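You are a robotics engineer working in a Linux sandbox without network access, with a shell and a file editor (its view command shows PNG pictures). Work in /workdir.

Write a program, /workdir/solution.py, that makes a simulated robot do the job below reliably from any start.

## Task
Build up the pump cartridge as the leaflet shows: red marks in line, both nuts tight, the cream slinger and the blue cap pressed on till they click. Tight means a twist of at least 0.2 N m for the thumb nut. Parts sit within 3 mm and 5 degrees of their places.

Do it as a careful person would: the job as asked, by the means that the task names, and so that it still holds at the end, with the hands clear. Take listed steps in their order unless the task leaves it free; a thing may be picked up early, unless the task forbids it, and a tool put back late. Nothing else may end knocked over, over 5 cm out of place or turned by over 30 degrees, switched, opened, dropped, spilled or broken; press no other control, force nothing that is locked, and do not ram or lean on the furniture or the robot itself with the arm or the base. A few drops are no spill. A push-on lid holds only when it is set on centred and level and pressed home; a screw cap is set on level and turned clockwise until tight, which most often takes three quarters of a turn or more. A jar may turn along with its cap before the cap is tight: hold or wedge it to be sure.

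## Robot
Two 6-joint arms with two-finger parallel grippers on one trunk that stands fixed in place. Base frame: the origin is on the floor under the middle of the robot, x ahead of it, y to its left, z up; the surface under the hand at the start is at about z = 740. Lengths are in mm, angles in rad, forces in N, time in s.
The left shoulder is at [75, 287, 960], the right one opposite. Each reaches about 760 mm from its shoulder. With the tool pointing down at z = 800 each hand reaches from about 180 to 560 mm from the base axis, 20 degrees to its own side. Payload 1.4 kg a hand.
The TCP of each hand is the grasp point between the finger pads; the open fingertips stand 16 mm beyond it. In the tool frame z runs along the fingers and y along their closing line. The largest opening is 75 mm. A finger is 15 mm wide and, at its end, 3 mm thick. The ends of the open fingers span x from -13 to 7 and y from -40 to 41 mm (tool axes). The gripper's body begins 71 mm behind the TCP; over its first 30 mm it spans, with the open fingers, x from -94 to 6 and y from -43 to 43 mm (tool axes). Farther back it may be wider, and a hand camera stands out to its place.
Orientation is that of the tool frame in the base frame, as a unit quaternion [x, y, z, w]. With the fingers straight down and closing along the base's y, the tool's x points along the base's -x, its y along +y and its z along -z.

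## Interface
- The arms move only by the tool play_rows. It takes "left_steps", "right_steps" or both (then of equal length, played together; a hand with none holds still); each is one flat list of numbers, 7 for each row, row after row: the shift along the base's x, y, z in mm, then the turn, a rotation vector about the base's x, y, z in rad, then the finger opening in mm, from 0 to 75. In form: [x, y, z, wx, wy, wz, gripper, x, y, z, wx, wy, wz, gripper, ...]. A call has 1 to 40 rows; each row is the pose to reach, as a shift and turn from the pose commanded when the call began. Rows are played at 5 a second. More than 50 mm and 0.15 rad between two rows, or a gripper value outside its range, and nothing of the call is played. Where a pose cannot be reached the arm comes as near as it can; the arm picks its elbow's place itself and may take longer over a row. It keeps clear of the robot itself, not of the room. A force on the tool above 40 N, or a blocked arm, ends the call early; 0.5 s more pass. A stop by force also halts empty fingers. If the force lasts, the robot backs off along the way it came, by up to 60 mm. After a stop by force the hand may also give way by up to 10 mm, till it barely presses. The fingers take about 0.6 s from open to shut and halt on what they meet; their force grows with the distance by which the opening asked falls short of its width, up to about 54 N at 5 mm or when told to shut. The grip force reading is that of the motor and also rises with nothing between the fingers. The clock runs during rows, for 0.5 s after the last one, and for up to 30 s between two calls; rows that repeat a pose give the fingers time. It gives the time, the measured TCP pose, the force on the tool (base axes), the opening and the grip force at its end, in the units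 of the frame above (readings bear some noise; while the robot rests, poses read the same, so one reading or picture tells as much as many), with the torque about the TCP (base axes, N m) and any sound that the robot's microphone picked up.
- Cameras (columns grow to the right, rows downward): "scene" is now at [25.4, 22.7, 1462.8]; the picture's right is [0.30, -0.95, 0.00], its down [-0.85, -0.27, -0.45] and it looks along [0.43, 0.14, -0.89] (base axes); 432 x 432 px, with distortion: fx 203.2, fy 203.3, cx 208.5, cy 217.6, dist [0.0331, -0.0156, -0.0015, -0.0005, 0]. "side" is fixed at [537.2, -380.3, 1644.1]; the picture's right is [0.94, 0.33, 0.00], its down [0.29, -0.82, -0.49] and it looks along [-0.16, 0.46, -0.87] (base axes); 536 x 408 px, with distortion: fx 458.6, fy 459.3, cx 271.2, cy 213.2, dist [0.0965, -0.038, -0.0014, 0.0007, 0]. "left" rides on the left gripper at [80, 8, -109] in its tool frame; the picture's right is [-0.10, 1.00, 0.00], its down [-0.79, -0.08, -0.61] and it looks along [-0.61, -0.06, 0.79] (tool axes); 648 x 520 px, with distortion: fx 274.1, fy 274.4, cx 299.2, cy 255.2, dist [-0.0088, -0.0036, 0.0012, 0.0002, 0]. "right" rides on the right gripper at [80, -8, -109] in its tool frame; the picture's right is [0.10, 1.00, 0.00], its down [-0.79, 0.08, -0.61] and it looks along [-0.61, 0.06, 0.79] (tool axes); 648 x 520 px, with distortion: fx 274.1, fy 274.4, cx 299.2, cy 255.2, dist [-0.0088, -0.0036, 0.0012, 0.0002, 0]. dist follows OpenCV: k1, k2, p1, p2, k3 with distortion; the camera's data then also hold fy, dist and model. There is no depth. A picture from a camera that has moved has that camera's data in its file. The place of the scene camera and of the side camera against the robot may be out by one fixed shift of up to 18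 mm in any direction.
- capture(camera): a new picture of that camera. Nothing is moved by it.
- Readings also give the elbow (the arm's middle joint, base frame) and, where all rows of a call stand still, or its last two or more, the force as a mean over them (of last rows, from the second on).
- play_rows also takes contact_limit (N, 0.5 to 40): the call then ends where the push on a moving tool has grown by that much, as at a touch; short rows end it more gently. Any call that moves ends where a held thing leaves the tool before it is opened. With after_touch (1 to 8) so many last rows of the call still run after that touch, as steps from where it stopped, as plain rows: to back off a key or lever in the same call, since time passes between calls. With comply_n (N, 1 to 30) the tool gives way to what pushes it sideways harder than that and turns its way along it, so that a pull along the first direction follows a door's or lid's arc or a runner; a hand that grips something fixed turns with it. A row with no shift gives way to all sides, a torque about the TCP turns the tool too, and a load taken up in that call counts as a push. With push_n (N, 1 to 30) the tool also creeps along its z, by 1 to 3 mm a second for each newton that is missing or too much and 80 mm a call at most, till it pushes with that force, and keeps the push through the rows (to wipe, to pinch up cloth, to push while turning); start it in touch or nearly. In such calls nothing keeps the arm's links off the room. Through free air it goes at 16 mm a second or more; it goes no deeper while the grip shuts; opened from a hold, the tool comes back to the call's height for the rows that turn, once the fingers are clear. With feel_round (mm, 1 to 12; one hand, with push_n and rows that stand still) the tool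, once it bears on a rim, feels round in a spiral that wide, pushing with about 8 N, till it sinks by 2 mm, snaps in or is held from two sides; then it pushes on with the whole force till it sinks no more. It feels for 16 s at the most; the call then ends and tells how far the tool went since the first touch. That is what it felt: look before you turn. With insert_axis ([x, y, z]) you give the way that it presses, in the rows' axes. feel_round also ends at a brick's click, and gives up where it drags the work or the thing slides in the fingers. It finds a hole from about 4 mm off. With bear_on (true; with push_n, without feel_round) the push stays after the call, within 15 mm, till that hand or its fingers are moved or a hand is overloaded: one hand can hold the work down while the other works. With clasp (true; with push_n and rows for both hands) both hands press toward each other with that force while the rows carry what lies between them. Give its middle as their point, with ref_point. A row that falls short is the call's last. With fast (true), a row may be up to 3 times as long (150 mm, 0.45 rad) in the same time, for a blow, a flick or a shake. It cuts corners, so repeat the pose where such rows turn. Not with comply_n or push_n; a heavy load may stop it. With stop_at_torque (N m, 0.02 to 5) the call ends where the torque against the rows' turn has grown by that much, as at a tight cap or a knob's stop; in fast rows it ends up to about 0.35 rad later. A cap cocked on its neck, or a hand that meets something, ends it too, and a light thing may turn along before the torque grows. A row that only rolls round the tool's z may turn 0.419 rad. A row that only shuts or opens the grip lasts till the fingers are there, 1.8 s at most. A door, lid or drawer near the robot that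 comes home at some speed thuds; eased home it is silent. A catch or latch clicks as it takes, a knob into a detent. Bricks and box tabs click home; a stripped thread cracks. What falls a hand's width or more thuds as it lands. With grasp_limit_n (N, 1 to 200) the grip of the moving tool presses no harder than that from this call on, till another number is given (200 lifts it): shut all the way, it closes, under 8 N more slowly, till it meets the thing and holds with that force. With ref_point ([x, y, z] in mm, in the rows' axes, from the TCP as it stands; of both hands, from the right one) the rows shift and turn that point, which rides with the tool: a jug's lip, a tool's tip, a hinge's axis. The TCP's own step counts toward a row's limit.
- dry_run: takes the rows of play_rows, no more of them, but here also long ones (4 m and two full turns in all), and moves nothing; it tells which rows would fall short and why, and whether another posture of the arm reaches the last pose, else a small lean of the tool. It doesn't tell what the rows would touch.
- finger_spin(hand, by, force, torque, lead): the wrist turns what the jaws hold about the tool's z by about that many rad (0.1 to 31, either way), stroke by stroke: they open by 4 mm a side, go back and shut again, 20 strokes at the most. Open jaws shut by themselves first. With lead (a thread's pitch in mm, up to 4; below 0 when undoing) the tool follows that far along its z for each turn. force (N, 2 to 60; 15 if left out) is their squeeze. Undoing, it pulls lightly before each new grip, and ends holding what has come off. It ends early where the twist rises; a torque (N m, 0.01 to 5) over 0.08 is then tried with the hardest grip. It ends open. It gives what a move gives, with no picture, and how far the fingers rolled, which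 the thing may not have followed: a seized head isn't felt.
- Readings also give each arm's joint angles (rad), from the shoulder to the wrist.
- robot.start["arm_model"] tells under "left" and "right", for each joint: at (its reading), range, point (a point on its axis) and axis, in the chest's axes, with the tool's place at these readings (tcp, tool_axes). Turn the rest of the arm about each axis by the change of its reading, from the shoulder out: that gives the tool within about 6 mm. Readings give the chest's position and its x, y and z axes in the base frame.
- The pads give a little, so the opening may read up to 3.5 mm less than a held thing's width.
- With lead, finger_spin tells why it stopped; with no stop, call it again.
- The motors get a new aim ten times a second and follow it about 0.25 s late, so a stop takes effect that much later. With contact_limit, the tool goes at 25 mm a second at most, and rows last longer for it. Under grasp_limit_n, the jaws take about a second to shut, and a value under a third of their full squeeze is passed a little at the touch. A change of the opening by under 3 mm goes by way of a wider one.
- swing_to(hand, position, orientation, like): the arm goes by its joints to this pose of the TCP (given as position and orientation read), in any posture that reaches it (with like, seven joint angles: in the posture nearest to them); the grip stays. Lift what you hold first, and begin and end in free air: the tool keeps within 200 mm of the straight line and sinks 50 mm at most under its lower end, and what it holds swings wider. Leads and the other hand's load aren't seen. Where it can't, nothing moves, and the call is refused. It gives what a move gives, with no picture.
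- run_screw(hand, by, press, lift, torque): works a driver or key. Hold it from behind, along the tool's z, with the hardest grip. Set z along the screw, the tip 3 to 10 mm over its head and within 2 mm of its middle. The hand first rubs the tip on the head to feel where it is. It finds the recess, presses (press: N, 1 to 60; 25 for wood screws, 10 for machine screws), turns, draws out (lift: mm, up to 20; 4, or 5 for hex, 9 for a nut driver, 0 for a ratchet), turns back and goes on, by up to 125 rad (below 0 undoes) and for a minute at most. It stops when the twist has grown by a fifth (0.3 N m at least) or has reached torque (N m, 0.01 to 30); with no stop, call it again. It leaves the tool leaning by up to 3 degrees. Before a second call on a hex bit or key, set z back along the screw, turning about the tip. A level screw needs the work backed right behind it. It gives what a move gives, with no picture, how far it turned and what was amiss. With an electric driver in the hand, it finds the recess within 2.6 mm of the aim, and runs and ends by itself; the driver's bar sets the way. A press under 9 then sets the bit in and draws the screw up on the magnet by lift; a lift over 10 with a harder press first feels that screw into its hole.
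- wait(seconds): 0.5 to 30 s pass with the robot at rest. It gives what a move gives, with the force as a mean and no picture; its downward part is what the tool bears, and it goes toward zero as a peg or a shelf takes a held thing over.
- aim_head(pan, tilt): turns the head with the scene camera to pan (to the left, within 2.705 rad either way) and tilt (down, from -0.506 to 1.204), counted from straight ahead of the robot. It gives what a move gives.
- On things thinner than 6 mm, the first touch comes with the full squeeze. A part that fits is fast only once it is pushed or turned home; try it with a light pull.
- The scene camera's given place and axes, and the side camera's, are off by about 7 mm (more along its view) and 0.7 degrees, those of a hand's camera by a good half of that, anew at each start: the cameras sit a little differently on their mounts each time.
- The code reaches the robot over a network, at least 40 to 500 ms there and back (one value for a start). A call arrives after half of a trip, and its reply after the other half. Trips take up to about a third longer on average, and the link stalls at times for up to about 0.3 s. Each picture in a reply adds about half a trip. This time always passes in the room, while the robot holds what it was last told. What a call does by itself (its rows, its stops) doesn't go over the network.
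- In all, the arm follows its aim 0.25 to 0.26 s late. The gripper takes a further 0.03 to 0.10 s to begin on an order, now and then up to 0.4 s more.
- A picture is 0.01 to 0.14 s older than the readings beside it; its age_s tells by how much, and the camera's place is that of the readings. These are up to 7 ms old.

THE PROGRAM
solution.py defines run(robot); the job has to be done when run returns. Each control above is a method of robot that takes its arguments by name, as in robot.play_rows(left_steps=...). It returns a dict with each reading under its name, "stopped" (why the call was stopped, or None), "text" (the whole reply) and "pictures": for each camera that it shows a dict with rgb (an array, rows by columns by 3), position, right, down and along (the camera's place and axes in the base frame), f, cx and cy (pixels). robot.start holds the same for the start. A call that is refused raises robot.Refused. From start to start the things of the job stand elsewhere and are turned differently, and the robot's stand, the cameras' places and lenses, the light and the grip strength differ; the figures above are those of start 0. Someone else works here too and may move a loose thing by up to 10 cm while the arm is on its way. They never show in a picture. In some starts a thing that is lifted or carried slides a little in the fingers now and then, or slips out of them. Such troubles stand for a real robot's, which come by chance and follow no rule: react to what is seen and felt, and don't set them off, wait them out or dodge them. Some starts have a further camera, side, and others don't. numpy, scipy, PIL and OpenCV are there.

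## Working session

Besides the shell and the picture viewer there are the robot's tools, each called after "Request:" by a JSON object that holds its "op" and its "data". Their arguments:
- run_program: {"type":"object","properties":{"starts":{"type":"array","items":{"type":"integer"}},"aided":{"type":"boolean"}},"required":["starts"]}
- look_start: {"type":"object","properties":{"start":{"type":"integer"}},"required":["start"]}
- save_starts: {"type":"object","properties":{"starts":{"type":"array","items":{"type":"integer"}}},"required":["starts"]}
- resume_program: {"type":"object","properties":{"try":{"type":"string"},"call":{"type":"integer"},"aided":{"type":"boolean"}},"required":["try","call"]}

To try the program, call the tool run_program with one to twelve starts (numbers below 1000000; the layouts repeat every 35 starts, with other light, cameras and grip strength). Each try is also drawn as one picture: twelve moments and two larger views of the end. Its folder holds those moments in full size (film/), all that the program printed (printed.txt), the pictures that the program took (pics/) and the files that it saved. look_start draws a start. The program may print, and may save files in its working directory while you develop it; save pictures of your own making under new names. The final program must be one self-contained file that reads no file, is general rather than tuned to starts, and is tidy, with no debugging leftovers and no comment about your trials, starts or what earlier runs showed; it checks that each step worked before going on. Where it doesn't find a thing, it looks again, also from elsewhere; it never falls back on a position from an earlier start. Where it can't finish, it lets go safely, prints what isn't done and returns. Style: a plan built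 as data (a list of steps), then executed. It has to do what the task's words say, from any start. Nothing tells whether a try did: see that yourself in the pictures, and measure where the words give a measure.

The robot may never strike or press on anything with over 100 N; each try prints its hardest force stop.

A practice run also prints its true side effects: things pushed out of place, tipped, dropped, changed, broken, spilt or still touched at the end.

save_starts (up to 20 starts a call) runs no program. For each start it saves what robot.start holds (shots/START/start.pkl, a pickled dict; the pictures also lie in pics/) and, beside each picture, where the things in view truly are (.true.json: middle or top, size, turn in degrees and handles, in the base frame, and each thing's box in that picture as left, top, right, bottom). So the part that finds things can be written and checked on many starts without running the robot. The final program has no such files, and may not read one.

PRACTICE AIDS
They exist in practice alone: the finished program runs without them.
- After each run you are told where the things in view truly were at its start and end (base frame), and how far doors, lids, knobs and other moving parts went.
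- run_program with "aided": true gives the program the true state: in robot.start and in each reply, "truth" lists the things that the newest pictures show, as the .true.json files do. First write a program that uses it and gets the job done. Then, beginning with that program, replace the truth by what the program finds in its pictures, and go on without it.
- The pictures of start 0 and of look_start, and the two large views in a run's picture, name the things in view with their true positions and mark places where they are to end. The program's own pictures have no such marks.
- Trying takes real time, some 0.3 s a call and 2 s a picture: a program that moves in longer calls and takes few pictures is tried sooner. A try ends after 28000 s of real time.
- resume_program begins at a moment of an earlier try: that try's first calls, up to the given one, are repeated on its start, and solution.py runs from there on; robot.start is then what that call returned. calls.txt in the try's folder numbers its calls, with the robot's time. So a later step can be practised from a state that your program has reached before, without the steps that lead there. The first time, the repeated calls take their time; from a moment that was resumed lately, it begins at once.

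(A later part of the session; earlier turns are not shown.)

```bash
cd /workdir; cat src/m_job.py
```

```text
# ---------------------------------------------------------------- the job

@dataclass(eq=False)
class Step:
    """One part to be fitted: its seat on another part, and the heights over the seat at which it meets a rim."""

    kind: Kind
    on: Kind
    seat: np.ndarray
    rims: tuple
    drop: float = 0.0  # the height from which it is left to slide home, or is pressed or screwed home
    aside: float = 0.0  # how far the first rim's middle lies off the seat's, along y
    finish: str = ""


PLAN = [
    *[Step(PIN, STAND, flat(x, y, 22), (12,), drop=3) for x, y in PIN_HOLES],
    Step(THICK_RING, STAND, flat(0, 0, 34), (74, 14)),
    Step(TALL_ROTOR, STAND, flat(0, 0, 23.5), (22, 10.5), aside=1.5),
    *[Step(LONG_VANE, TALL_ROTOR, flat(x, 0, 10.5), (21.5,), drop=15) for x in (16, -16)],
    Step(MIDDLE_PLATE, STAND, flat(0, 0, 56), (52,)),
    Step(THIN_RING, STAND, flat(0, 0, 66), (42,)),
    Step(SHORT_ROTOR, TALL_ROTOR, flat(0, 0, 42.5), (16, 9.5), aside=1.5),
    *[Step(SHORT_VANE, SHORT_ROTOR, flat(x, 0, 0), (15.5,), drop=10) for x in (16, -16)],
    Step(COVER, STAND, flat(0, 0, 82), (26,)),
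    *[Step(WASHER, STAND, flat(x, 0, 94), (14,), drop=6) for x in STUDS],
    *[Step(NUT, STAND, flat(x, 0, 98), (10,), drop=3, finish="screw") for x in STUDS],
    Step(BUSH, COVER, flat(0, 0, 3), (25, 9)),
    Step(SLINGER, BUSH, flat(0, 0, 18), (7,), finish="click"),
    Step(CAP, COVER, flat(0, -PORT, 3), (9,), finish="click"),
    Step(VALVE, COVER, flat(0, PORT, 3), (9,), drop=2),
]
AROUND = np.array(list(product(np.arange(-3.6, 3.7, 0.3), np.arange(-3.6, 3.7, 0.3), [0])))
ATTEMPTS = 10
EASY_REACH = 460  # from the nearer shoulder to the stand
LEEWAYS = 45, 260  # how far the stand is slid: within its place, or farther if the parts cannot be fitted there
TIGHT = 0.28  # N m: the twist asked for, and some more for the joints' friction


class Fitter:
    """Works through the plan."""

    def __init__(self, robot):
        self.world, self.wishes, self.placed, self.home = World(robot), {}, {}, None
        for arm in self.world.arms:
            arm.read(robot.start)
            arm.stay()

    # ------------------------------------------------ getting ready

    def survey(self, _):
        pictures = sweep(self.world)
        if self.world.bench is None:
            find_fixtures(self.world, pictures)
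        find_parts(self.world, pictures)
        self.home = Frame(self.world, pose(), scatter(0, 0), self.world.stand)
        self.home.attach(None)

    def bring_stand_near(self, leeway, _):
        """Slide the stand nearer where it is hard to reach, first putting aside the parts that are in its way."""
        world = self.world
        for _ in range(12):
            self.seek_lost()
            if not world.holder and min(reach_of(arm, world.stand.centre) for arm in world.arms) < EASY_REACH:
                return
            shift, parts = plan_slide(world, self.home.T[:3, 3], leeway)
            if parts and not world.holder:
                grip, arm, part = cheapest((picking(arm, part, part.T), arm, part)
                                           for arm in world.arms for part in parts)
                pick(arm, part, grip)
            if world.holder:
                way = [(STAND_SWEEP, shifted(world.stand.T, share * shift)) for share in np.linspace(0, 1, 5)]
                self.put_aside(world.holder, way)
            elif norm(shift) > 10:
                slide_stand(world, shift)
            else:
                return

    def can_build(self):
        """Go through the plan in thought. Tells whether some hand reaches each seat, with a little to spare."""
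        world, things = self.world, self.world.things
        world.things = [Thing(world, STAND, shifted(world.stand.T, 7 * X), scatter(0, 0)), *world.all(LEAFLET)]
        costs = []
        for step in PLAN:
            part = world.add(step.kind, self.seat(step), scatter(0, 0))
            costs.append(min(self.placing(arm, grips_of(step.kind), part, step).cost.min() for arm in world.arms))
        world.things = things
        return np.isfinite(costs).all()

    # ------------------------------------------------ fetching a part

    def seat(self, step):
        return self.world.all(step.on)[0].T @ step.seat

    def placing(self, arm, grips, part, step, least=0.0):
        seat = self.seat(step)
        return placing(arm, grips, part, seat, step.drop, CLEAR_HEIGHT - seat[2, 3], least=least)

    def wanted(self, arm, part, step):
        """All grips of a part, at what it costs this arm to fit the part from them."""
        if arm not in self.wishes:
            grips = self.wishes[arm] = self.placing(arm, grips_of(part.kind), part, step)
            grips.cost = on_any_side(grips.cost, part.kind)
        return self.wishes[arm]

    def handover(self, arm, grip, part, step, tries):
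        """How the other hand can take a part out of this grip to fit it. A short vane has no room for two hands."""
        if part.kind is SHORT_VANE:
            return Meeting(np.inf)
        return meeting(arm, grip, self.wanted(self.world.other(arm), part, step), tries)

    def choose_grip(self, part, T, step):
        """The cost, the arm and the grip to take a part from T with: to fit it, to pass it on or to stand it up."""
        picks = {arm: picking(arm, part, T) for arm in self.world.arms}
        options = [(np.inf, None, None)]
        for arm, grips in picks.items():
            if len(grips.best()):
                total = grips.cost + self.wanted(arm, part, step).cost
                if tilt_of(T) > 1:
                    total = np.minimum(total, grips.cost + standing_cost(part.kind) + 4)
                options.append((total.min(), arm, grips[total.argmin()]))
        for (some, gain), (arm, grips) in product([(np.s_[:24:3], 2.5), (np.s_[1::3], 10)], picks.items()):
            ways = len(grips) // len(part.kind.symmetries)
            for grip in grips[grips.cost.reshape(-1, ways).argmin(0) * ways + np.arange(ways)].best(90)[some]:
                if min(option[0] for option in options) > grip.cost + gain:
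                    cost = self.handover(arm, grip, part, step, 2500).cost
                    options.append((grip.cost + 2 + min(cost, 12), arm, grip))
        return min(options, key=lambda option: option[0])

    def take(self, step):
        """Pick up the part for a step that is the easiest to fit, or draw it to where it can be picked up."""
        world = self.world
        self.seek_lost()
        if all(part.fitted for part in world.all(step.kind)):
            find_parts(world, sweep(world))
        parts = [part for part in world.all(step.kind) if not part.fitted]
        if not parts:
            raise Trouble(f"no {step.kind.name} is to be seen")
        if step.kind in SIGNS:
            tell_way_round(world, parts[0])
        _, arm, grip, part = min(((*self.choose_grip(part, part.T, step), part) for part in parts),
                                 key=lambda option: option[0])
        shift = None
        if arm is None:
            arm = by_nearness(world, part.centre)[0]
            try:
                grip, shift = cheapest([(improvised(arm, part), None), *drags(arm, part)])
            except Trouble:
                world.lose(part)
                raise
        if shift is None:
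            pick(arm, part, grip)
        else:
            drag(arm, part, grip, shift)

    def put_aside(self, arm, keep_free=(), step=None):
        """Set the held part down, for a step so that it is easy to take up and fit from there."""
        part = arm.held
        taker = min(self.world.arms, key=lambda hand: self.wanted(hand, part, step).cost.min()) if step else arm
        tools = list(islice(resting_places(arm, taker, keep_free), 16 if step else 1))
        if not tools:
            raise Trouble(f"there is no place to put the {part.kind.name} down")
        if step:
            tools = sorted(tools[::4 if part.kind.alike == ROUND and tilt_of(tools[0] @ part.local) < 0.1 else 1],
                           key=lambda tool: round(2 * min(self.choose_grip(part, tool @ part.local, step)[0], 99)))
        set_down(arm, tools[0])

    def fetch(self, step):
        """Get a part for the step into a hand that can fit it. Gives that arm and its grip."""
        world, passed = self.world, False
        for _ in range(12):
            if not world.holder:
                self.take(step)
                continue
            arm, part = world.holder, world.holder.held
            ways = self.placing(arm, held_grip(arm).turned(part.kind), part, step, -1).best()
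            cost, plan = ways.cost.min(initial=np.inf), Meeting(np.inf)
            if cost > 2.5 and not passed and arm.firm:
                plan = self.handover(arm, held_grip(arm)[0], part, step, 10000)
            passed = plan.cost + 2 < cost
            if passed:
                pass_on(arm, plan)
            elif len(ways):
                if arm.gentle:
                    arm.shut()
                return arm, ways[0]
            else:
                self.put_aside(arm, step=step)
        raise Trouble(f"no grip was found from which the {step.kind.name} can be fitted")

    # ------------------------------------------------ fitting it

    def stack(self, step):
        """What to look at to learn where a step's seat is."""
        top = [part for part in self.placed.values() if part.kind in PLATES][-1:]
        return list(dict.fromkeys([self.world.stand, *top, *self.world.all(step.on)]))

    def line_up(self, arm, step, grip):
        """Hold the part just over its first rim and look from two sides. Gives the tool's pose for each height."""
        world, part, other = self.world, arm.held, self.world.other(arm)
        part.reframe(inv(grip.G @ part.local))

        def tool(height):
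            return raised(self.seat(step), height) @ inv(part.local)

        other.make_room(world.stand.centre)
        arm.travel(arm.inverse(tool(CLEAR_HEIGHT - self.seat(step)[2, 3])))
        world.stand.loosen(scatter((1, 1, 0), (0, 0, 1)))
        picture = arm.look()
        if not any([sighted(world, picture, thing) for thing in self.stack(step)[:2]]):
            world.lose(world.stand)
            raise Trouble("the stand is not where it was")
        sight_held(arm, picture)
        arm.settle(arm.straight(tool(step.rims[0] + 7)))
        points = np.r_[ring(part.T[:3, 3], min(part.kind.size[0], 80)), ring(part.centre, 4)]
        side = other.look_at(points, 30, taken=[arm.camera.T[:3, 3]], shun=[arm.inverse(tool(step.drop))])
        may_have_slid(part, 0.5, 1.5)
        for picture in (side, arm.look()):
            for thing in (*self.stack(step), part):
                sighted(world, picture, thing)
        return tool

    def offset(self, part, step):
        """Where a part is, counted from its seat."""
        return part.T[:3, 3] - self.seat(step)[:3, 3]

    def tap(self, arm, step, tool, rim, aim, miss):
        """Set the part on a rim and push it on lightly. Gives where it landed and where it got to.

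        The landing is made by the shoulder alone: the other joints stick, so it is known where the part comes down.
        """
        q = arm.inverse(shifted(tool(rim), aim - miss))
        dip = SHOULDER / -arm.chain.jacobian(q)[2, 1]
        arm.play([*arm.straight(shifted(tool(rim + 4), aim), pace=8), *(q - 3.5 * dip + SHAKE),
                  *(q + SHOULDER * FRICTION + np.outer((0, 1.5, 2.5), dip))])
        landed = self.offset(arm.held, step)
        if landed[2] > rim + 3 and arm.force[2] > 10:
            arm.bias = np.zeros(6)
            raise Trouble(f"something is in the way of the {step.kind.name}")
        deeper = shifted(tool(max(rim - 6, step.drop)), landed * (1, 1, 0) - miss) @ arm.held.local
        wiggle = (0, 0.04, 0.04, -0.04, -0.04, 0) if miss.any() and step.kind.alike < ROUND else (0,)
        arm.push = np.r_[-1.5 * miss.any() * Z, 0, 0, 0]
        arm.shake(arm.inverse(deeper @ turn(Z, wiggle) @ inv(arm.held.local)))
        arm.push = np.zeros(6)
        return landed, self.offset(arm.held, step)

    def start_thread(self, arm):
        """Turn the held nut a little while bearing on it, till it stays on its stud against a light pull."""
        def arc(angle):
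            tools = arm.held.T @ turn(Z, np.linspace(0, angle, 5)) @ inv(arm.held.local)
            low, high = (arm.inverse(raised(tools, height)) for height in (-2, 9))
            return low[np.minimum.accumulate(np.minimum(arm.room(low), arm.room(high))) > 0]

        forth, back = arc(-0.5), arc(0.5)
        for _ in range(3):
            arm.push = np.r_[-3 * Z, 0, 0, 0]
            arm.shake([arm.q, *back, *back[::-1], *forth])
            T, arm.push = arm.T, np.zeros(6)
            arm.shake(arm.straight(raised(T, 9), pace=5))
            caught = arm.T[2, 3] - T[2, 3] < 4.5
            arm.shake([arm.inverse(T)])
            if caught:
                return
        raise Trouble("the thumb nut's thread does not catch")

    def feel_in(self, arm, step, tool, rim, middle):
        """Tap the part on a rim, each time where the way in is likeliest, till it goes in. Gives where it did."""
        odds, miss = (1 + (AROUND ** 2).sum(1) / 2) ** -2.5, np.zeros(3)
        caught = np.exp(-cdist(AROUND, AROUND, "sqeuclidean"))
        for _ in range(10):
            aim = middle + AROUND[(caught @ odds).argmax()]
            landed, there = self.tap(arm, step, tool, rim, aim, miss)
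            if there[2] < rim - (1.6 if step.finish == "screw" else 2.7):
                return there * (1, 1, 0)
            miss += 0.5 * (landed - aim) * (1, 1, 0)
            for tried, share in ((landed, 0.85), (there, 0.5)):
                odds = odds * (1 - share * np.exp(-((middle + AROUND - tried)[:, :2] ** 2).sum(1) / 0.7))
        raise Trouble(f"the {step.kind.name} does not go in")

    def lower(self, arm, step, tool):
        middle = step.aside * self.world.stand.T[:3, 1]
        for rim in step.rims:
            middle = (self.feel_in(arm, step, tool, rim, middle) - middle) / 2
        if step.finish:
            return
        for further in (0, 3, 6):
            if self.offset(arm.held, step)[2] > step.drop + 1 + further / 4:
                arm.shake(arm.straight(shifted(tool((step.drop or -2) - further), middle), pace=6))
        if self.offset(arm.held, step)[2] > step.drop + 3:
            raise Trouble(f"the {step.kind.name} does not go home")

    def bear_down(self, arm, forces):
        """Push straight down, harder and harder till there is a click, then ease off."""
        T, clicks = arm.T, self.world.clicks
        for force in forces:
            if self.world.clicks <= clicks:
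                arm.push = np.r_[-force * Z, 0, 0, 0]
                arm.shake([arm.inverse(raised(T, arm.T[2, 3] - T[2, 3]))])
        arm.push = np.outer(np.linspace(0.9, 0.1, 10), arm.push)
        arm.play([arm.goal] * 10)
        arm.push = np.zeros(6)

    def rise(self, arm):
        """Draw the empty hand straight up off the stack."""
        T = arm.T
        arm.goal, arm.push = arm.q, np.zeros(6)
        ends = raised(T, np.linspace(max(CLEAR_HEIGHT + 15 - T[2, 3], 30), 10, 6))
        arm.line(ends[np.argmax(arm.room(arm.inverse(ends)) > 0)], pace=10)

    def release(self, arm, step):
        """Let go of the part, opening as wide as there is room."""
        world, part = self.world, arm.held
        height = self.offset(part, step)[2] if step.finish == "screw" else 0
        openings = np.minimum(arm.width + np.array([5, 9, 14]), WIDEST)
        way_up = raised(arm.T, np.array([0, 10, 25]))
        gaps = [hand_gap(way_up, wide, wide, world.obstacles(), 2.5).min() for wide in openings]
        let_go(arm, openings[np.argmax(gaps + openings / 20)], world.stand)
        doubt = scatter((0.6, 0.6, 0.3), (0.3, 0.3, 1.5))
        part.reset(inv(world.stand.T) @ raised(self.seat(step), height), doubt, world.stand)
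        part.fitted, self.placed[step] = True, part
        self.rise(arm)

    def place(self, step):
        arm, grip = self.fetch(step)
        tool, clicks = self.line_up(arm, step, grip), self.world.clicks
        try:
            self.lower(arm, step, tool)
            if step.finish == "screw":
                self.start_thread(arm)
            if step.finish == "click" and self.world.clicks == clicks:
                self.bear_down(arm, (6, 11, 16, 22) if arm.T[2, 2] < -0.7 else (6,))
        except Trouble:
            if self.world.clicks <= clicks:
                raise
        self.release(arm, step)

    # ------------------------------------------------ finishing and checking

    def press(self, part, height, forces):
        """Push a part that stands so high over its seat home with the shut fingertips."""
        world = self.world
        grip, arm = cheapest((placing(arm, fingertip_poses(part), part, part.T, 4, height + 35), arm)
                             for arm in world.arms)
        world.other(arm).make_room(part.centre)
        arm.settle(arm.way_to(arm.inverse(raised(part.T @ grip.G, height + 35))), 0)
        sighted(world, arm.look(), world.stand)
        arm.settle(arm.straight(raised(part.T @ grip.G, height + 6)))
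        arm.shake(arm.straight(raised(part.T @ grip.G, -1), pace=4))
        self.bear_down(arm, forces)
        self.rise(arm)

    def is_tight(self, arm, arc):
        """Turn the nut on in small steps, as hard as the fingers can. Tells whether it bore the twist asked for."""
        felt = 0.0
        for q in arc[norm(arc - arm.q, axis=1).argmin() + 1:][:9]:
            arm.play([q, q], 0)
            felt = max(felt, arm.torque[2])
            if felt > 1.5 * TIGHT:
                break
        return felt > TIGHT

    def give_stroke(self, arm, rows, quick):
        """Shut the fingers on a nut and turn it through the rows. Tells whether it went stiffly."""
        try:
            arm.play([rows[0], rows[0], *rows], 0, **({"fast": True} if quick else {"stop_at_torque": 0.2}))
        except Stopped as stop:
            if "torque" in str(stop) or "held thing" in str(stop):
                return True
            raise
        return arm.torque[2] > 0.2

    def tighten(self, nut, seat):
        """Run a nut down stroke by stroke, quickly at first, till it is tight."""
        world, opening, caught = self.world, 38, nut.T[2, 3] - seat[2, 3]
        (_, grip, angle), arm = max(((stroke(arm, nut), arm) for arm in world.arms), key=lambda option: option[0][0])
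        if grip is None:
            raise Trouble("no hand can turn the nut")

        def arc(step):
            return arm.inverse(nut.T @ turn(Z, -np.linspace(0, angle, int(angle / step) + 2)) @ grip.G)

        world.other(arm).withdraw()
        arm.settle(arm.way_to(arm.inverse(raised(nut.T @ grip.G, 30)), opening), opening)
        picture = arm.look()
        nut.loosen(scatter((0, 0, 1), 0))
        for thing in (world.stand, *world.all(COVER), nut):
            sighted(world, picture, thing)
        arm.settle(arm.straight(nut.T @ grip.G, pace=12))
        quick, tight = True, False
        try:
            for count in range(int((caught + 5) * 2 * np.pi / angle)):
                quick &= count * angle < 30 and nut.T[2, 3] > seat[2, 3] + 1.5
                stiff = self.give_stroke(arm, arc(0.3 if quick else 0.13), quick)
                between_fingers = 20 < arm.opening < 28
                quick, tight = quick and not stiff, stiff and between_fingers and self.is_tight(arm, arc(0.07))
                nut.local = raised(nut.local, -np.clip(nut.T[2, 3] - seat[2, 3], 0, angle / 2 / np.pi))
                if tight or not between_fingers:
                    break
                back = arc(0.3)[norm(arc(0.3) - arm.goal, axis=1).argmin()::-1]
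                arm.play([arm.goal, arm.goal, *back], opening, fast=True)
                if stiff or count % 4 == 1:
                    arm.settle(back[-1:])
        finally:
            arm.grip(opening)
        self.rise(arm)
        if not tight:
            raise Trouble("the thumb nut does not come tight")
        nut.local = inv(world.stand.T) @ seat

    def inspect(self, step, pictures):
        """How clearly the pictures show the step's part at its seat, and how high over it."""
        part, seat = self.placed[step], self.seat(step)
        guesses = [(part.kind, T) for T in raised(seat, np.arange(0, step.drop + 7, 3))]
        prior = scatter(1, min(60 / part.shape.radius, 5), pose(part.shape.centre))
        finding = recognise(guesses, prior, pictures, self.world.bodies(part), False)
        return finding.merit, finding.T[2, 3] - seat[2, 3] if finding.kind else 0

    def is_askew(self, step, pictures, merit):
        """Whether the pictures show the step's part leaning in the mouth of its hole, more clearly than at its seat."""
        part, mouth = self.placed[step], raised(self.seat(step), step.rims[-1] - 3)
        guesses = [(part.kind, T) for tilt in (25, 50, 80) for T in mouth @ turn(Z, angles(12)) @ turn(Y, tilt * DEG)]
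        finding = recognise(guesses, scatter(2, 12, pose(part.shape.centre)), pictures, self.world.bodies(part), False)
        if finding.merit > max(merit + 0.1, 0.25) and tilt_of(finding.T) > 0.3:
            part.reset(finding.T, scatter(1.5, 8))
            part.fitted = False
        return not part.fitted

    def has_strayed(self, part):
        """Whether a part that isn't to be seen at its seat is found somewhere else."""
        world = self.world
        world.lose(part)
        known = list(world.things)
        self.seek_lost()
        if any(norm(thing.centre - part.centre) > 7 for thing in world.all(part.kind) if thing not in known):
            return True
        world.things = [*known, part]
        return False

    def check(self, step):
        """Look whether the part sits home, and push it there if it has stuck on the way."""
        world, part, pictures = self.world, self.placed[step], []
        for arm in world.arms:
            if norm(arm.T[:3, 3] - part.centre) < 350:
                pictures.append(arm.look())
                for thing in self.stack(step):
                    sighted(world, pictures[-1], thing)
        merit, height = self.inspect(step, pictures)
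        if merit < 0.35:
            pictures = close_looks(world, part.centre, part.kind.size[0], (50, 50))
            merit, height = self.inspect(step, pictures)
        if merit < 0.33 and not step.finish and (self.is_askew(step, pictures, merit) or self.has_strayed(part)):
            del self.placed[step]
            raise Trouble(f"the {part.kind.name} has not stayed in its place")
        if merit > 0.35 and height > (6 if part.kind is WASHER else 4) and step.drop and not step.finish:
            self.press(part, height, (2, 4))

    def make_fast(self):
        """Press on the parts that click in, till a click has been heard for each."""
        parts = [part for step, part in self.placed.items() if step.finish == "click"]
        for part in reversed(parts):
            if self.world.clicks < len(parts):
                self.press(part, 3, (8, 16, 24))
        if self.world.clicks < len(parts):
            raise Trouble(f"the {parts[-1].kind.name} does not click")

    def carry_out(self, step, attempt):
        """Do a step, or what is left of it. Every other attempt begins with a new grip."""
        world, self.wishes = self.world, {}
        if world.holder and attempt % 2 == 0:
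            part = world.holder.held
            self.put_aside(world.holder, step=step if part.kind is step.kind else None)
            if part in world.things:
                world.lose(part)
        if step not in self.placed:
            self.place(step)
        part = self.placed[step]
        if step.finish == "screw":
            self.tighten(part, self.seat(step))
        self.make_fast()
        self.check(step)

    # ------------------------------------------------ troubles

    def seek_lost(self):
        world = self.world
        while world.lost:
            kind, point = world.lost.pop()
            if kind is STAND:
                seek_stand(world)
            else:
                seek(world, kind, point)

    def recover(self):
        """Get the hands clear, feel whether a held part is still there, and look for whatever is lost."""
        world = self.world
        for arm in world.arms:
            if arm.held:
                arm.goal, arm.push = arm.q, np.zeros(6)
                arm.grip(0)
                if arm.opening < 1.2:
                    world.lose(arm.held)
                    arm.held = None
        for arm in sorted(world.arms, key=lambda arm: arm.held is not None):
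            arm.back_off()
        for arm in (*world.arms, world.left):
            if not arm.held:
                with suppress(Trouble):
                    arm.withdraw()
        self.seek_lost()

    def persist(self, action, *arguments):
        """Try an action again and again, putting things right in between."""
        for attempt in range(ATTEMPTS):
            try:
                if attempt:
                    self.recover()
                return action(*arguments, attempt)
            except Trouble as trouble:
                if attempt == ATTEMPTS - 1:
                    raise
                print(f"trying again: {trouble}")

    def leave(self, _):
        """Put down what is still held and take both hands away."""
        if self.world.holder:
            self.world.holder.back_off()
            self.put_aside(self.world.holder)
        for arm in self.world.arms:
            arm.back_off()
            arm.withdraw()
```

```bash
cd /workdir; cat src/b_robot.py src/g_clear.py src/h_hands.py
```

```text
# ---------------------------------------------------------------- the robot's build

TABLE = 740.0
CLEAR_HEIGHT = TABLE + 135
TIP = 16.0
PAD = np.array([0.8, 0, TIP - 4])
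DOWN = turn(Y, np.pi)
WIDEST = 75.0
CAMERA = np.array([80.0, 7.8, -109.0])
CAMERA_BOX = [(70, -118), (91, -102), (107, -122), (86, -138)]
MID_POSTURE = np.array([0.4, 0.5, 1.5, 0.9, 1.57, 0.0])

# Cuts through a finger: z, its back and front along x, its inside and outside along y from the half opening.
FINGER = [(TIP, -5.4, 7, -0.1, 2.85), (-10.8, -28.5, 7, 0.6, 7.65), (-35, -50.2, 7, 2.25, 17.5), (-54, -90, 7, 4, 25),
          (-66, -94, 7, 4, 25)]
GRIPPER_BODY = [Solid(oblong(102, 86, x=-43), -101, -64), Solid(circle(62, x=-44), -190, -101)]
BASE_PLATE = Shape(Solid(oblong(336, 886), 790, 860)), pose()
WALL = Shape(Solid(oblong(2400, 400, y=-200), 700, 1700))


def finger(side, opening):
    """The solids of one finger, from its tip up."""
    cuts = [(z, oblong(front - back, outside - inside, 0, (front + back) / 2, side * (opening + inside + outside) / 2))
            for z, back, front, inside, outside in FINGER]
    return [Solid(low, z0, z1, top=high, soft=0.05) for (z1, high), (z0, low) in zip(cuts, cuts[1:])]


@lru_cache(64)
def gripper(opening):
    return Shape(*finger(1, opening), *finger(-1, opening), *GRIPPER_BODY)


class Fingertips(Shape):
    """The fingers' ends as the hand's own camera sees them: dark shapes with nothing but an outline."""

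    def __init__(self, opening):
        super().__init__(*finger(1, opening)[:2], *finger(-1, opening)[:2])
        for solid in self.solids:
            solid.sharp[:] = False

    def edges(self, eye):
        edges = super().edges(eye)
        return edges[(edges[:, 6] % 4 == SIDE) | (edges[:, 2] == TIP)]


class Chain:
    """The joints of one arm as it is built. Every method takes one posture or pose, or a stack of them."""

    RANGE = np.array([[-2.583, 3.019], [-1.536, 2.059], [0.035, 3.054], [-1.536, 1.536], [0.035, 3.107],
                      [-2.059, 2.059]])

    def __init__(self, side):
        self.side = side
        self.points = np.array([[x, side * 300, z] for x, z in
                                ((60, 919), (80, 960), (80, 1224), (20, 1469), (20, 1543), (20, 1543))], float)
        self.axes = np.array([-side * Z, Y, Y, Y, -side * X, Y])
        self.tool = pose((64, side * 133.7, 1543)) @ turn(X, side * np.pi / 2)
        along = unit(np.array([-0.6094, -side * 0.0597, 0.7906]))
        right = unit(np.cross(along, Z))
        self.mount = pose(CAMERA * (1, side, 1), np.c_[right, np.cross(along, right), along])

    def frames(self, q):
        """The tool's pose, and a point on each joint's axis with that axis."""
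        T, points, axes = pose(np.zeros(np.shape(q)[:-1] + (3,))), [], []
        for k, (point, axis) in enumerate(zip(self.points, self.axes)):
            points.append(T[..., :3, :3] @ point + T[..., :3, 3])
            axes.append(T[..., :3, :3] @ axis)
            joint = turn(axis, q[..., k])
            joint[..., :3, 3] = point - joint[..., :3, :3] @ point
            T = T @ joint
        return T @ self.tool, np.stack(points, -2), np.stack(axes, -2)

    def forward(self, q):
        return self.frames(q)[0]

    def inverse(self, T):
        """The posture for a pose of the tool; not a number where the arm is too short."""
        s, x, z = self.side, T[..., :3, 0], T[..., :3, 2]
        wrist = T[..., :3, 3] - 166.3 * z - 44 * x - (60, s * 300, 960)
        out = unit(wrist * (1, 1, 0))
        across = np.cross(Z, out)
        pitch = np.arctan2((z * out).sum(-1), z[..., 2]) % (2 * np.pi)
        u, v = (wrist * out).sum(-1) - 20 - 74 * np.sin(pitch), wrist[..., 2] - 74 * np.cos(pitch)
        upper, fore = 264, np.hypot(60, 245)
        cos = (u * u + v * v - upper ** 2 - fore ** 2) / (2 * upper * fore)
        bend = np.arccos(np.where(np.abs(cos) < 0.99, cos, np.nan))
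        shoulder = np.arctan2(u, v) - np.arctan2(fore * np.sin(bend), upper + fore * cos)
        elbow = bend + np.arctan2(60, 245)
        level = out * np.cos(pitch)[..., None] - Z * np.sin(pitch)[..., None]
        return np.stack([-s * np.arctan2(out[..., 1], out[..., 0]), shoulder, elbow, pitch - shoulder - elbow,
                         np.arccos(np.clip(-s * (z * across).sum(-1), -1, 1)),
                         np.arctan2(-s * (np.cross(level, x) * z).sum(-1), (level * x).sum(-1))], -1)

    def room(self, q):
        """How far a posture is from the nearest end of a joint's travel, or from a straight elbow or wrist."""
        ends = np.minimum(q - self.RANGE[:, 0], self.RANGE[:, 1] - q).min(-1)
        return np.nan_to_num(np.minimum.reduce([ends, q[..., 2] - 0.38, 1.35 - np.abs(q[..., 4] - np.pi / 2)]), nan=-1)

    def jacobian(self, q):
        """How the tool shifts and turns, in the base's axes, with each joint."""
        T, points, axes = self.frames(q)
        return np.swapaxes(np.concatenate([np.cross(axes, T[..., None, :3, 3] - points), axes], -1), -1, -2)

    def weight(self, q, held=None):
        """The torque (N m) that the arm's own weight and that of a held thing put on each joint."""
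        T, points, axes = self.frames(q)
        p = np.moveaxis(points, -2, 0)
        masses = [(1, 1.47, (p[1] + p[2]) / 2), (2, 0.98, (p[2] + p[3]) / 2), (3, 0.47, 0.2 * p[3] + 0.8 * p[4]),
                  (5, 1.1, p[4] + T[..., :3, :3] @ (6, 0, 67))]
        if held:
            masses.append((5, held.kind.mass, T[..., :3, :] @ held.local @ (*held.shape.centre, 1)))
        lever = sum(mass * (centre[..., None, :] - points) * (np.arange(6) <= joint)[:, None]
                    for joint, mass, centre in masses)
        return (lever[..., 0] * axes[..., 1] - lever[..., 1] * axes[..., 0]) * 9.81e-3


# ---------------------------------------------------------------- keeping clear

RANDOM = np.random.default_rng(0)
RAISED_POSTURE = np.array([0, -0.5, 1.5, 1.3, 1.57, 0])
CUTS = np.array(FINGER)[::-1].T

# Balls as x, y, z, radius, and the share of the opening by which they move along y.
HAND_CORNERS = np.array([(*corner, -1 if corner[2] == TIP else 1, side / 2) for side in (1, -1)
                         for solid in finger(side, 0) for corner in solid.high]
                        + [(*corner, 3, 0) for corner in GRIPPER_BODY[0].corners]
                        + [(x, y, z, 1, 0) for x, z in CAMERA_BOX for y in (-21, 0, 21)]
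                        + [(88, y, -120, 13, 0) for y in (-9, 9)] + [(x, 0, -120, 13, 0) for x in (10, 35, 60)]
                        + [(-44, 0, -130, 45, 0)])
TIP_CORNERS = HAND_CORNERS[HAND_CORNERS[:, 2] == TIP]
HAND_BALLS = np.array([(x, side * y, z, radius, side * share) for side in (1, -1) for x, y, z, radius, share in (
    (-2, 1.5, 8, 11, 0.5), (-9, 4, -11, 21, 0.5), (-22, 9, -37, 31, 0.5), (-60, 12, -58, 32, 0.5),
    (-18, 16, -80, 38, 0), (-68, 16, -80, 38, 0))]
    + [(88, 0, -120, 29, 0), (38, 0, -118, 28, 0), (-44, 0, -128, 44, 0)])
COLUMNS = np.array([(60, y, z, 62) for y in (300, -300) for z in (880, 950)]
                   + [(0, 0, z, 55) for z in range(900, 1500, 80)])


def spread(balls, opening):
    """The middles of the balls for an opening, or for each of many."""
    return balls[:, :3] + np.multiply.outer(np.multiply.outer(opening, balls[:, 4]), Y)


def box_distance(*outside):
    outside = np.stack(np.broadcast_arrays(*outside))
    return np.sqrt((np.maximum(outside, 0) ** 2).sum(0)) + np.minimum(outside.max(0), 0)


def hand_distance(points, shut, wide):
    """How far points in the tool's frame are from a hand whose fingers move between two openings."""
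    x, y, z = points[..., 0], np.abs(points[..., 1]), points[..., 2]
    back, inside, outside = (np.interp(z, CUTS[0], CUTS[k]) for k in (1, 3, 4))
    fingers = box_distance(np.maximum(0.76 * (back - x), x - 7),
                           np.maximum(shut / 2 + inside - y, y - wide / 2 - outside), np.maximum(z - TIP, -70 - z))
    return np.minimum(fingers, np.maximum.reduce([np.abs(x + 43) - 54, y - 46, np.abs(z + 127) - 66]))


def hand_gap(tools, shut, wide, bodies, most=5.0, floor=TABLE):
    """The least gap, counted up to `most`, between the hand at each of the poses and the table or the bodies."""
    shut, wide = (np.broadcast_to(opening, len(tools)) for opening in (shut, wide))
    corners = apply(tools, spread(HAND_CORNERS, wide))
    gap = (corners[..., 2] - floor - HAND_CORNERS[:, 3]).min(1, initial=most)
    for shape, T in bodies:
        balls = apply(inv(T) @ tools, spread(HAND_BALLS, wide))
        rough = shape.hull.distance(balls.reshape(-1, 3)).reshape(balls.shape[:2]) - HAND_BALLS[:, 3]
        close = np.flatnonzero((rough.min(1) < most + 8) & (gap > -2))
        for some in np.split(close, range(100, len(close), 100)) if len(close) else ():
            faces = shape.distance(apply(inv(T), corners[some]), 50) - HAND_CORNERS[:, 3]
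            edges = hand_distance(apply(inv(tools[some]) @ T, shape.cloud), shut[some, None], wide[some, None])
            gap[some] = np.minimum.reduce([gap[some], faces.min(1), edges.min(1)])
    return gap


def link_balls(arm, q):
    """Balls round the upper arm (three), the forearm (three) and the wrist (two), for each posture."""
    p = np.moveaxis(arm.chain.frames(q)[1], -2, 0)
    middles = [p[k] + share * (p[k + 1] - p[k]) for k, share in
               ((1, 0.35), (1, 0.68), (1, 1), (2, 0.25), (2, 0.5), (2, 0.75), (3, 0), (3, 1))]
    return np.stack(middles, -2), np.array([45, 45, 65, 70, 62, 55, 58, 58])


def hand_balls(arm, q, opening):
    balls = HAND_BALLS
    if arm.held:
        size, centre = arm.held.kind.size, arm.held.shape.centre
        counts = np.ceil(size / 27).astype(int)
        middles = centre + ((np.array(list(np.ndindex(*counts))) + 0.5) / counts - 0.5) * size
        balls = np.r_[balls, [(*middle, norm(size / counts) / 2, 0) for middle in apply(arm.held.local, middles)]]
    return apply(arm.forward(q), spread(balls, opening)), balls[:, 3]


def ball_gap(one, other):
    """The least gap between two sets of balls, for each posture."""
    gaps = norm(one[0][..., :, None, :] - other[0][..., None, :, :], axis=-1) - one[1][:, None] - other[1]
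    return gaps.min((-1, -2))


def body_gap(balls, bodies):
    """The least gap between balls and the table or the hulls of bodies, for each posture."""
    points = balls[0].reshape(-1, 3)
    distance = np.min([points[:, 2] - TABLE] + [shape.hull.distance(apply(inv(T), points)) for shape, T in bodies], 0)
    return (distance.reshape(balls[0].shape[:-1]) - balls[1]).min(-1)


def arm_gap(arm, q, opening):
    """How far the arm's links keep from the room, and its hand from the robot's trunk and its own arm."""
    links, sizes = link_balls(arm, q)
    tools = arm.chain.forward(q)
    hand = apply(tools, spread(HAND_CORNERS, opening)), HAND_CORNERS[:, 3]
    return np.minimum.reduce([
        body_gap((links[..., 1:, :], sizes[1:]), arm.world.obstacles()),
        body_gap((hand[0] + 50 * Z, hand[1] + 5), [(BASE_PLATE[0], flat(0, 0, 50))]),
        ball_gap(hand, (COLUMNS[:, :3], COLUMNS[:, 3] + 8)),
        ball_gap((links[..., 3:, :], sizes[3:]), (COLUMNS[:, :3], COLUMNS[:, 3])),
        ball_gap(hand, (links[..., :5, :], sizes[:5])),
        ball_gap((links, sizes), (COLUMNS[4:, :3], COLUMNS[4:, 3]))])


def mutual_gap(arm, q, other, p, hands=True):
    """How far one arm at q keeps from the other at p; the hands may be left to a finer test."""
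    links, far_links = link_balls(arm, q), link_balls(other, p)
    hand, far_hand = hand_balls(arm, q, arm.opening), hand_balls(other, p, other.opening)
    gaps = [ball_gap(links, far_links) - 55, ball_gap(links, far_hand) - 40, ball_gap(hand, far_links) - 40]
    return np.minimum.reduce(gaps + [ball_gap(hand, far_hand)] * hands)


def free_gap(arm, q, opening):
    """How much air there is round the whole arm and what it holds."""
    other = arm.world.other(arm)
    return np.minimum.reduce([arm_gap(arm, q, opening) + 12, mutual_gap(arm, q, other, other.q),
                              body_gap(hand_balls(arm, q, opening), arm.world.obstacles())])


def rest_posture(arm):
    return arm.chain.inverse(flat(300, arm.chain.side * 285, 960) @ DOWN)


def route(arm, start, goal, opening):
    """Postures that lead from one posture to another through free air, or None."""
    def ways_out(q):
        T = arm.forward(q)
        inward = unit((arm.chain.points[0] - T[:3, 3]) * (1, 1, 0))
        return arm.inverse(np.array([raised(T, 50), shifted(T, 110 * Z + 30 * inward), T @ pose(-70 * Z),
                                     shifted(T, 110 * Z + 50 * X), shifted(T, 50 * Z + 110 * inward)]))

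    def is_free(q):
        wanted = np.min([least - 3 + caution * 30 * norm(q - end, axis=1) for end, least in ends], axis=0,
                        initial=10 + 12 * caution)
        return free_gap(arm, q, opening) > wanted

    ends = [(q, free_gap(arm, q, opening)) for q in (start, goal)]
    rest, halfway = rest_posture(arm), (start + goal) / 2
    shares = RANDOM.uniform(0, 1, (14, 6)) ** (2, 0.4, 0.4, 1, 1, 2)
    lifted = halfway + shares * (rest - (0, 0.1, 0.2, 0.2, 0, 0) - halfway)
    stops = np.vstack([ways_out(start), ways_out(goal), rest, lifted])
    for count, caution in ((0, 1), (200, 1), (100, 0.25)):
        more = RANDOM.choice([start, goal, RAISED_POSTURE], count)
        more += RANDOM.normal(0, 1, (count, 6)) * RANDOM.uniform(0.1, 0.5, (count, 1))
        stops = np.r_[stops, more][arm.room(np.r_[stops, more]) > 0]
        nodes = np.vstack([start, goal, stops[is_free(stops)]])
        lengths, open_legs = cdist(nodes, nodes) + 0.2, set()
        for _ in range(400):
            before, path = dijkstra(lengths, indices=1, return_predecessors=True)[1], [0]
            if before[0] < 0:
                break
            while path[-1] != 1:
                path.append(before[path[-1]])
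            for a, b in pairwise(path):
                leg = np.linspace(nodes[a], nodes[b], 1 + int(14 * lengths[a, b]))
                if (a, b) not in open_legs and not is_free(leg).all():
                    lengths[a, b] = lengths[b, a] = 0
                    break
                open_legs.add((a, b))
            else:
                return nodes[path]
    return None


def viewpoints(arm, points, elevation, taken=(), shun=(), floor=TABLE, along=np.zeros(3)):
    """Postures from which the arm's camera has a near and open view of some points, the best first.

    The view should rise at about `elevation` degrees, differ from the eyes taken so far and, if a line is given, run
    along it. The hand stays above `floor`, and the arm keeps clear of the other one in each of the postures to shun.
    """
    world, count, target, mount = arm.world, 4000, np.mean(points, 0), arm.chain.mount
    other = world.other(arm)
    yaw, pitch, roll = RANDOM.uniform((-150, -55, -45), (150, 100, 45), (count, 3)).T * DEG
    distance = 120 + 260 * RANDOM.uniform(0, 1, count) ** 2 + 1.5 * norm(points - target, axis=1).max()
    rays = unit(RANDOM.uniform((-0.75, -0.8, 1), (0.75, 0.1, 1), (count, 3))) @ mount[:3, :3].T
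    turns = turn(Z, yaw) @ turn(Y, -pitch) @ turn(X, roll) @ DOWN
    tools = pose(target) @ turns @ pose(-mount[:3, 3] - distance[:, None] * rays)
    q, back = arm.inverse(tools), -(turns[:, :3, :3] @ rays[..., None])[..., 0]
    cost = distance / 70 + 2 * np.abs(np.arcsin(back[:, 2]) - elevation * DEG) + 0.3 * norm(q - arm.q, axis=1)
    cost -= 5 * np.abs(back @ along)
    for eye in taken:
        cost += 3 * np.maximum(back @ unit(eye - target) - 0.3, 0)
    seen = apply(inv(tools @ mount), points)
    framed = np.all(np.abs(seen[..., :2]) < (1, 0.86) * seen[..., 2:], axis=(1, 2))
    some = np.flatnonzero((arm.room(q) > 0.08) & framed & (tools[:, 2, 3] > floor + TIP))
    some = some[np.argsort(cost[some])]
    covered = gripper(round(arm.opening)).hides(apply(inv(tools[some]), points).reshape(-1, 3), mount[:3, 3], 4)
    some = some[~covered.reshape(len(some), len(points)).any(1)]
    some = some[free_gap(arm, q[some], arm.opening) > 18]
    for posture in shun:
        some = some[mutual_gap(arm, q[some], other, posture) > 18]
    some = some[:30]
    screens = [other.body] + [body for body in near(world.obstacles(), target, 80) if body[0].radius > 50]
    for k in some:
        eye = target + distance[k] * back[k]
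        hidden = [shape.hides(apply(inv(T), points), apply(inv(T), eye), -1) for shape, T in screens]
        cost[k] += 4 * np.any(hidden, axis=0).mean()
    return q[some[np.argsort(cost[some])]]


# ---------------------------------------------------------------- moving the arms

STIFFNESS = np.array([80.0, 80, 80, 12, 10, 10])  # N m for each rad that a joint is held off its aim
FRICTION = np.array([4, 9, -13, 9, 5, 6]) * 1e-3  # how far an aim may lead its joint before that moves
NO_GRASP_LIMIT = 200
SHOULDER = np.eye(6)[1]
SHAKE = np.outer(np.r_[np.linspace(2.6, 0.9, 10) * (-1) ** np.arange(10), 0, 0], FRICTION)


class Trouble(Exception):
    """Something did not go as planned."""


class Stopped(Trouble):
    """A move ended early."""


class Hand(Arm):
    """An arm that can be moved. `goal` is the posture it was last sent to."""

    def __init__(self, world, name):
        super().__init__(world, name)
        self.goal, self.command, self.asked, self.width = self.q, pose(), WIDEST, 0.0
        self.bias, self.push, self.way_back, self.firm, self.gentle = np.zeros(6), np.zeros(6), [], True, False

    def read(self, reply):
        """Take in a reply. The tool's pose is given more finely than the joints, so it sharpens them."""
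        q = np.delete(reply[self.name + "_joint angles"], 2)
        T = self.chain.forward(q)
        R = Rotation.from_quat(reply[self.name + "_orientation"]).as_matrix()
        weights = np.repeat([1 / 0.08, 1 / 0.0008], 3)
        rest = np.r_[reply[self.name + "_position"] - T[:3, 3], rotvec(R @ T[:3, :3].T)] * weights
        J = self.chain.jacobian(q) * weights[:, None]
        self.moved(q + np.linalg.solve(J.T @ J + np.eye(6) / 0.0005 ** 2, J.T @ rest), reply[self.name + "_opening"])
        self.force, self.torque = (np.array(reply[self.name + key]) for key in ("_force", "_wrist_torque"))

    def stay(self):
        """Take the pose that the arm has come to as the commanded one."""
        self.goal, self.command = self.q, self.chain.forward(self.q)
        self.bias, self.push = np.zeros(6), np.zeros(6)

    def aim(self, q):
        """The pose that the soft joints must be told so that they come to q, bear their load and push as wanted."""
        load = self.chain.weight(q, self.held) - self.chain.weight(q)
        push = np.einsum("...i,...ij->...j", self.push * np.repeat([1e-3, 1], 3), self.chain.jacobian(q))
        T = self.chain.forward(np.clip(q + (push - load) / STIFFNESS, *(Chain.RANGE + (0.01, -0.01)).T))
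        return pose(T[..., :3, 3] + self.bias[:3], rot(self.bias[3:]) @ T[..., :3, :3])

    def play(self, postures, opening=None, **options):
        """Go through the postures, one row each (more where a step is long)."""
        world, postures = self.world, np.array(postures)
        if np.isnan(postures).any():
            raise Trouble(f"the {self.name} arm does not reach that far")
        if norm(postures - self.goal, axis=1).max() > 0.02:
            self.way_back = []
        self.asked = self.asked if opening is None else float(np.clip(opening, 0, WIDEST))
        if self.gentle and self.asked > 0:
            self.gentle, options["grasp_limit_n"] = False, NO_GRASP_LIMIT
        poses = []
        for A, B in pairwise([self.command, *self.aim(postures)]):
            d = untwist(inv(A) @ B) / (3 if options.get("fast") else 1)
            count = 1 + int(max(norm(d[:3]) / 48, norm(d[3:]) / 0.146))
            poses += list(between(A, B, np.arange(1, count + 1) / count))
        for first in range(0, len(poses), 40):
            some, C = poses[first:first + 40], self.command
            rows = [(*(T[:3, 3] - C[:3, 3]), *rotvec(T[:3, :3] @ C[:3, :3].T), self.asked) for T in some]
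            reply = world.robot.play_rows(**{self.name + "_steps": np.ravel(rows).tolist()}, **options)
            for arm in world.arms:
                arm.read(reply)
            self.command = some[-1]
            world.listen(reply)
            if reply["stopped"] or "out of reach" in reply["text"]:
                if not reply["stopped"]:
                    way = np.vstack([self.goal, postures])
                    self.way_back = way[norm(way - self.q, axis=1).argmin()::-1][:4]
                for arm in world.arms:
                    arm.stay()
                raise Stopped(reply["stopped"] or f"the {self.name} arm fell short")
        self.goal = postures[-1]

    def paced(self, waypoints, pace):
        """Rows along a path of postures, at most `pace` mm apart, easing in and out."""
        dense = np.vstack([np.linspace(a, b, 16) for a, b in pairwise(waypoints)])
        T = self.chain.forward(dense)
        steps = np.maximum(norm(np.diff(T[:, :3, 3], axis=0), axis=1) / pace,
                           norm(rotvec((inv(T[:-1]) @ T[1:])[:, :3, :3]), axis=1) / 0.14)
        way = np.r_[0, np.cumsum(steps + 1e-9)]
        k = np.arange(int(way[-1]) + 3)
        ease = np.cumsum(np.minimum.reduce([(k + 1) / 2, (len(k) - k) / 3, np.ones(len(k))]))
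        return np.transpose([np.interp(ease / ease[-1] * way[-1], way, joint) for joint in dense.T])

    def straight(self, *poses, pace=25.0):
        """Rows that take the tool along straight lines through the poses."""
        corners = [self.forward(self.goal), *poses]
        q = self.inverse(np.concatenate([between(A, B, np.linspace(0, 1, 7)) for A, B in pairwise(corners)]))
        if self.room(q).min() < -0.02:
            raise Trouble(f"the {self.name} arm cannot go straight there")
        other = self.world.other(self)
        for posture in (rest_posture(other), RAISED_POSTURE):
            if not other.held and mutual_gap(self, q, other, other.goal, False).min() < -5:
                other.withdraw(posture)
        return self.paced(q, pace)

    def line(self, *poses, pace=25.0, opening=None):
        self.play(self.straight(*poses, pace=pace), opening)

    def lift(self, height):
        """Go straight up or, where the arm is too short for that, by the shoulder alone."""
        try:
            rows = self.straight(raised(self.forward(self.goal), height), pace=8)
        except Trouble:
            rows = self.paced([self.goal, self.goal + SHOULDER * height / self.chain.jacobian(self.goal)[2, 1]], 8)
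        self.play(rows)

    def shake(self, rows, opening=None):
        """Play rows, then shake the joints free of their friction."""
        self.play([*rows, *(rows[-1] + SHAKE)], opening)

    def settle(self, rows, opening=None):
        """Play and shake in free air, and note how far from their aim the joints come to rest."""
        self.shake(rows, opening)
        J = self.chain.jacobian(self.q)
        off, usual = J @ (self.goal - self.q), np.repeat([1.2, 0.006], 3)
        self.bias = self.bias + np.clip(off - 0.75 * np.clip(off, -usual, usual), -4 * usual, 4 * usual)

    def way_to(self, q, opening=None):
        """Rows through free air to a posture. The other arm makes way if it has to."""
        other = self.world.other(self)
        for posture in [other.goal] + [rest_posture(other), RAISED_POSTURE] * (not other.held):
            if mutual_gap(self, q, other, posture, not other.held) > (-5 if other.held else 5):
                other.withdraw(posture)
                path = route(self, self.goal, q, max(self.opening, opening or 0))
                if path is not None:
                    return self.paced(path, 36 if self.held else 46)
        raise Trouble(f"the {self.name} arm has no free way")

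    def travel(self, q, opening=None):
        self.play([*self.way_to(q, opening), q], opening)

    def withdraw(self, q=None):
        """Go to a posture of rest."""
        q = rest_posture(self) if q is None else q
        if norm(q - self.goal) > 0.1:
            path = route(self, self.goal, q, self.opening)
            if path is None and q is RAISED_POSTURE:
                raise Trouble(f"the {self.name} arm is hemmed in")
            self.withdraw(RAISED_POSTURE) if path is None else self.play(self.paced(path, 46))

    def back_off(self):
        """Leave a tight place, straight up or backwards, whichever way has more room."""
        self.goal, self.push, way_back, self.way_back = self.q, np.zeros(6), self.way_back, []
        if len(way_back):
            self.play(way_back)
        world, T = self.world, self.T
        if free_gap(self, self.q, self.opening) > 15:
            return
        over_stand = world.things and norm(world.stand.centre - T[:3, 3]) < 110
        height = max(CLEAR_HEIGHT + 20 - T[2, 3], 20) if over_stand else 40
        ends = raised(T, height), T @ pose(-(20 if self.held else 50) * Z)
        ways = [between(T, end, np.linspace(0, 1, 7)) for end in ends]
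        ways = [way for way in ways if self.room(self.inverse(way)).min() > -0.02][:1 if self.held else 2]
        bodies = [*world.bodies(self.held), world.other(self).body]
        if ways:
            self.line(max(ways, key=lambda way: hand_gap(way, self.opening, self.opening, bodies).sum())[-1], pace=8)
        else:
            self.lift(height)

    def make_room(self, point):
        """Withdraw if the empty hand is near a place where the other one is to work."""
        if not self.held and norm(self.T[:3, 3] - point) < 230:
            self.withdraw()

    def grip(self, opening):
        """Move the fingers alone, and give them time."""
        self.play([self.goal] * 4, opening)

    def shut(self, force=NO_GRASP_LIMIT):
        """Shut the fingers, to press no harder than the force till they are opened or shut anew."""
        limit = {"grasp_limit_n": force} if self.gentle or force < NO_GRASP_LIMIT else {}
        self.gentle = force < NO_GRASP_LIMIT
        self.play([self.goal] * (20 if self.gentle else 6), 0, **limit)

    def look(self):
        reply = self.world.robot.capture(camera=self.name)
        self.world.listen(reply)
        picture = Picture(reply["pictures"][self.name])
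        picture.arm, picture.postures = self, [(arm.q, arm.opening) for arm in self.world.arms]
        self.world.place(picture, self)
        return picture

    def look_at(self, points, elevation, **wishes):
        """Go where the camera sees the points, and take a picture; None where there is no such place."""
        for q in viewpoints(self, points, elevation, **wishes)[:4]:
            path = route(self, self.goal, q, self.opening)
            if path is not None:
                self.play([*self.paced(path, 46), q, q])
                return self.look()
        return None
```

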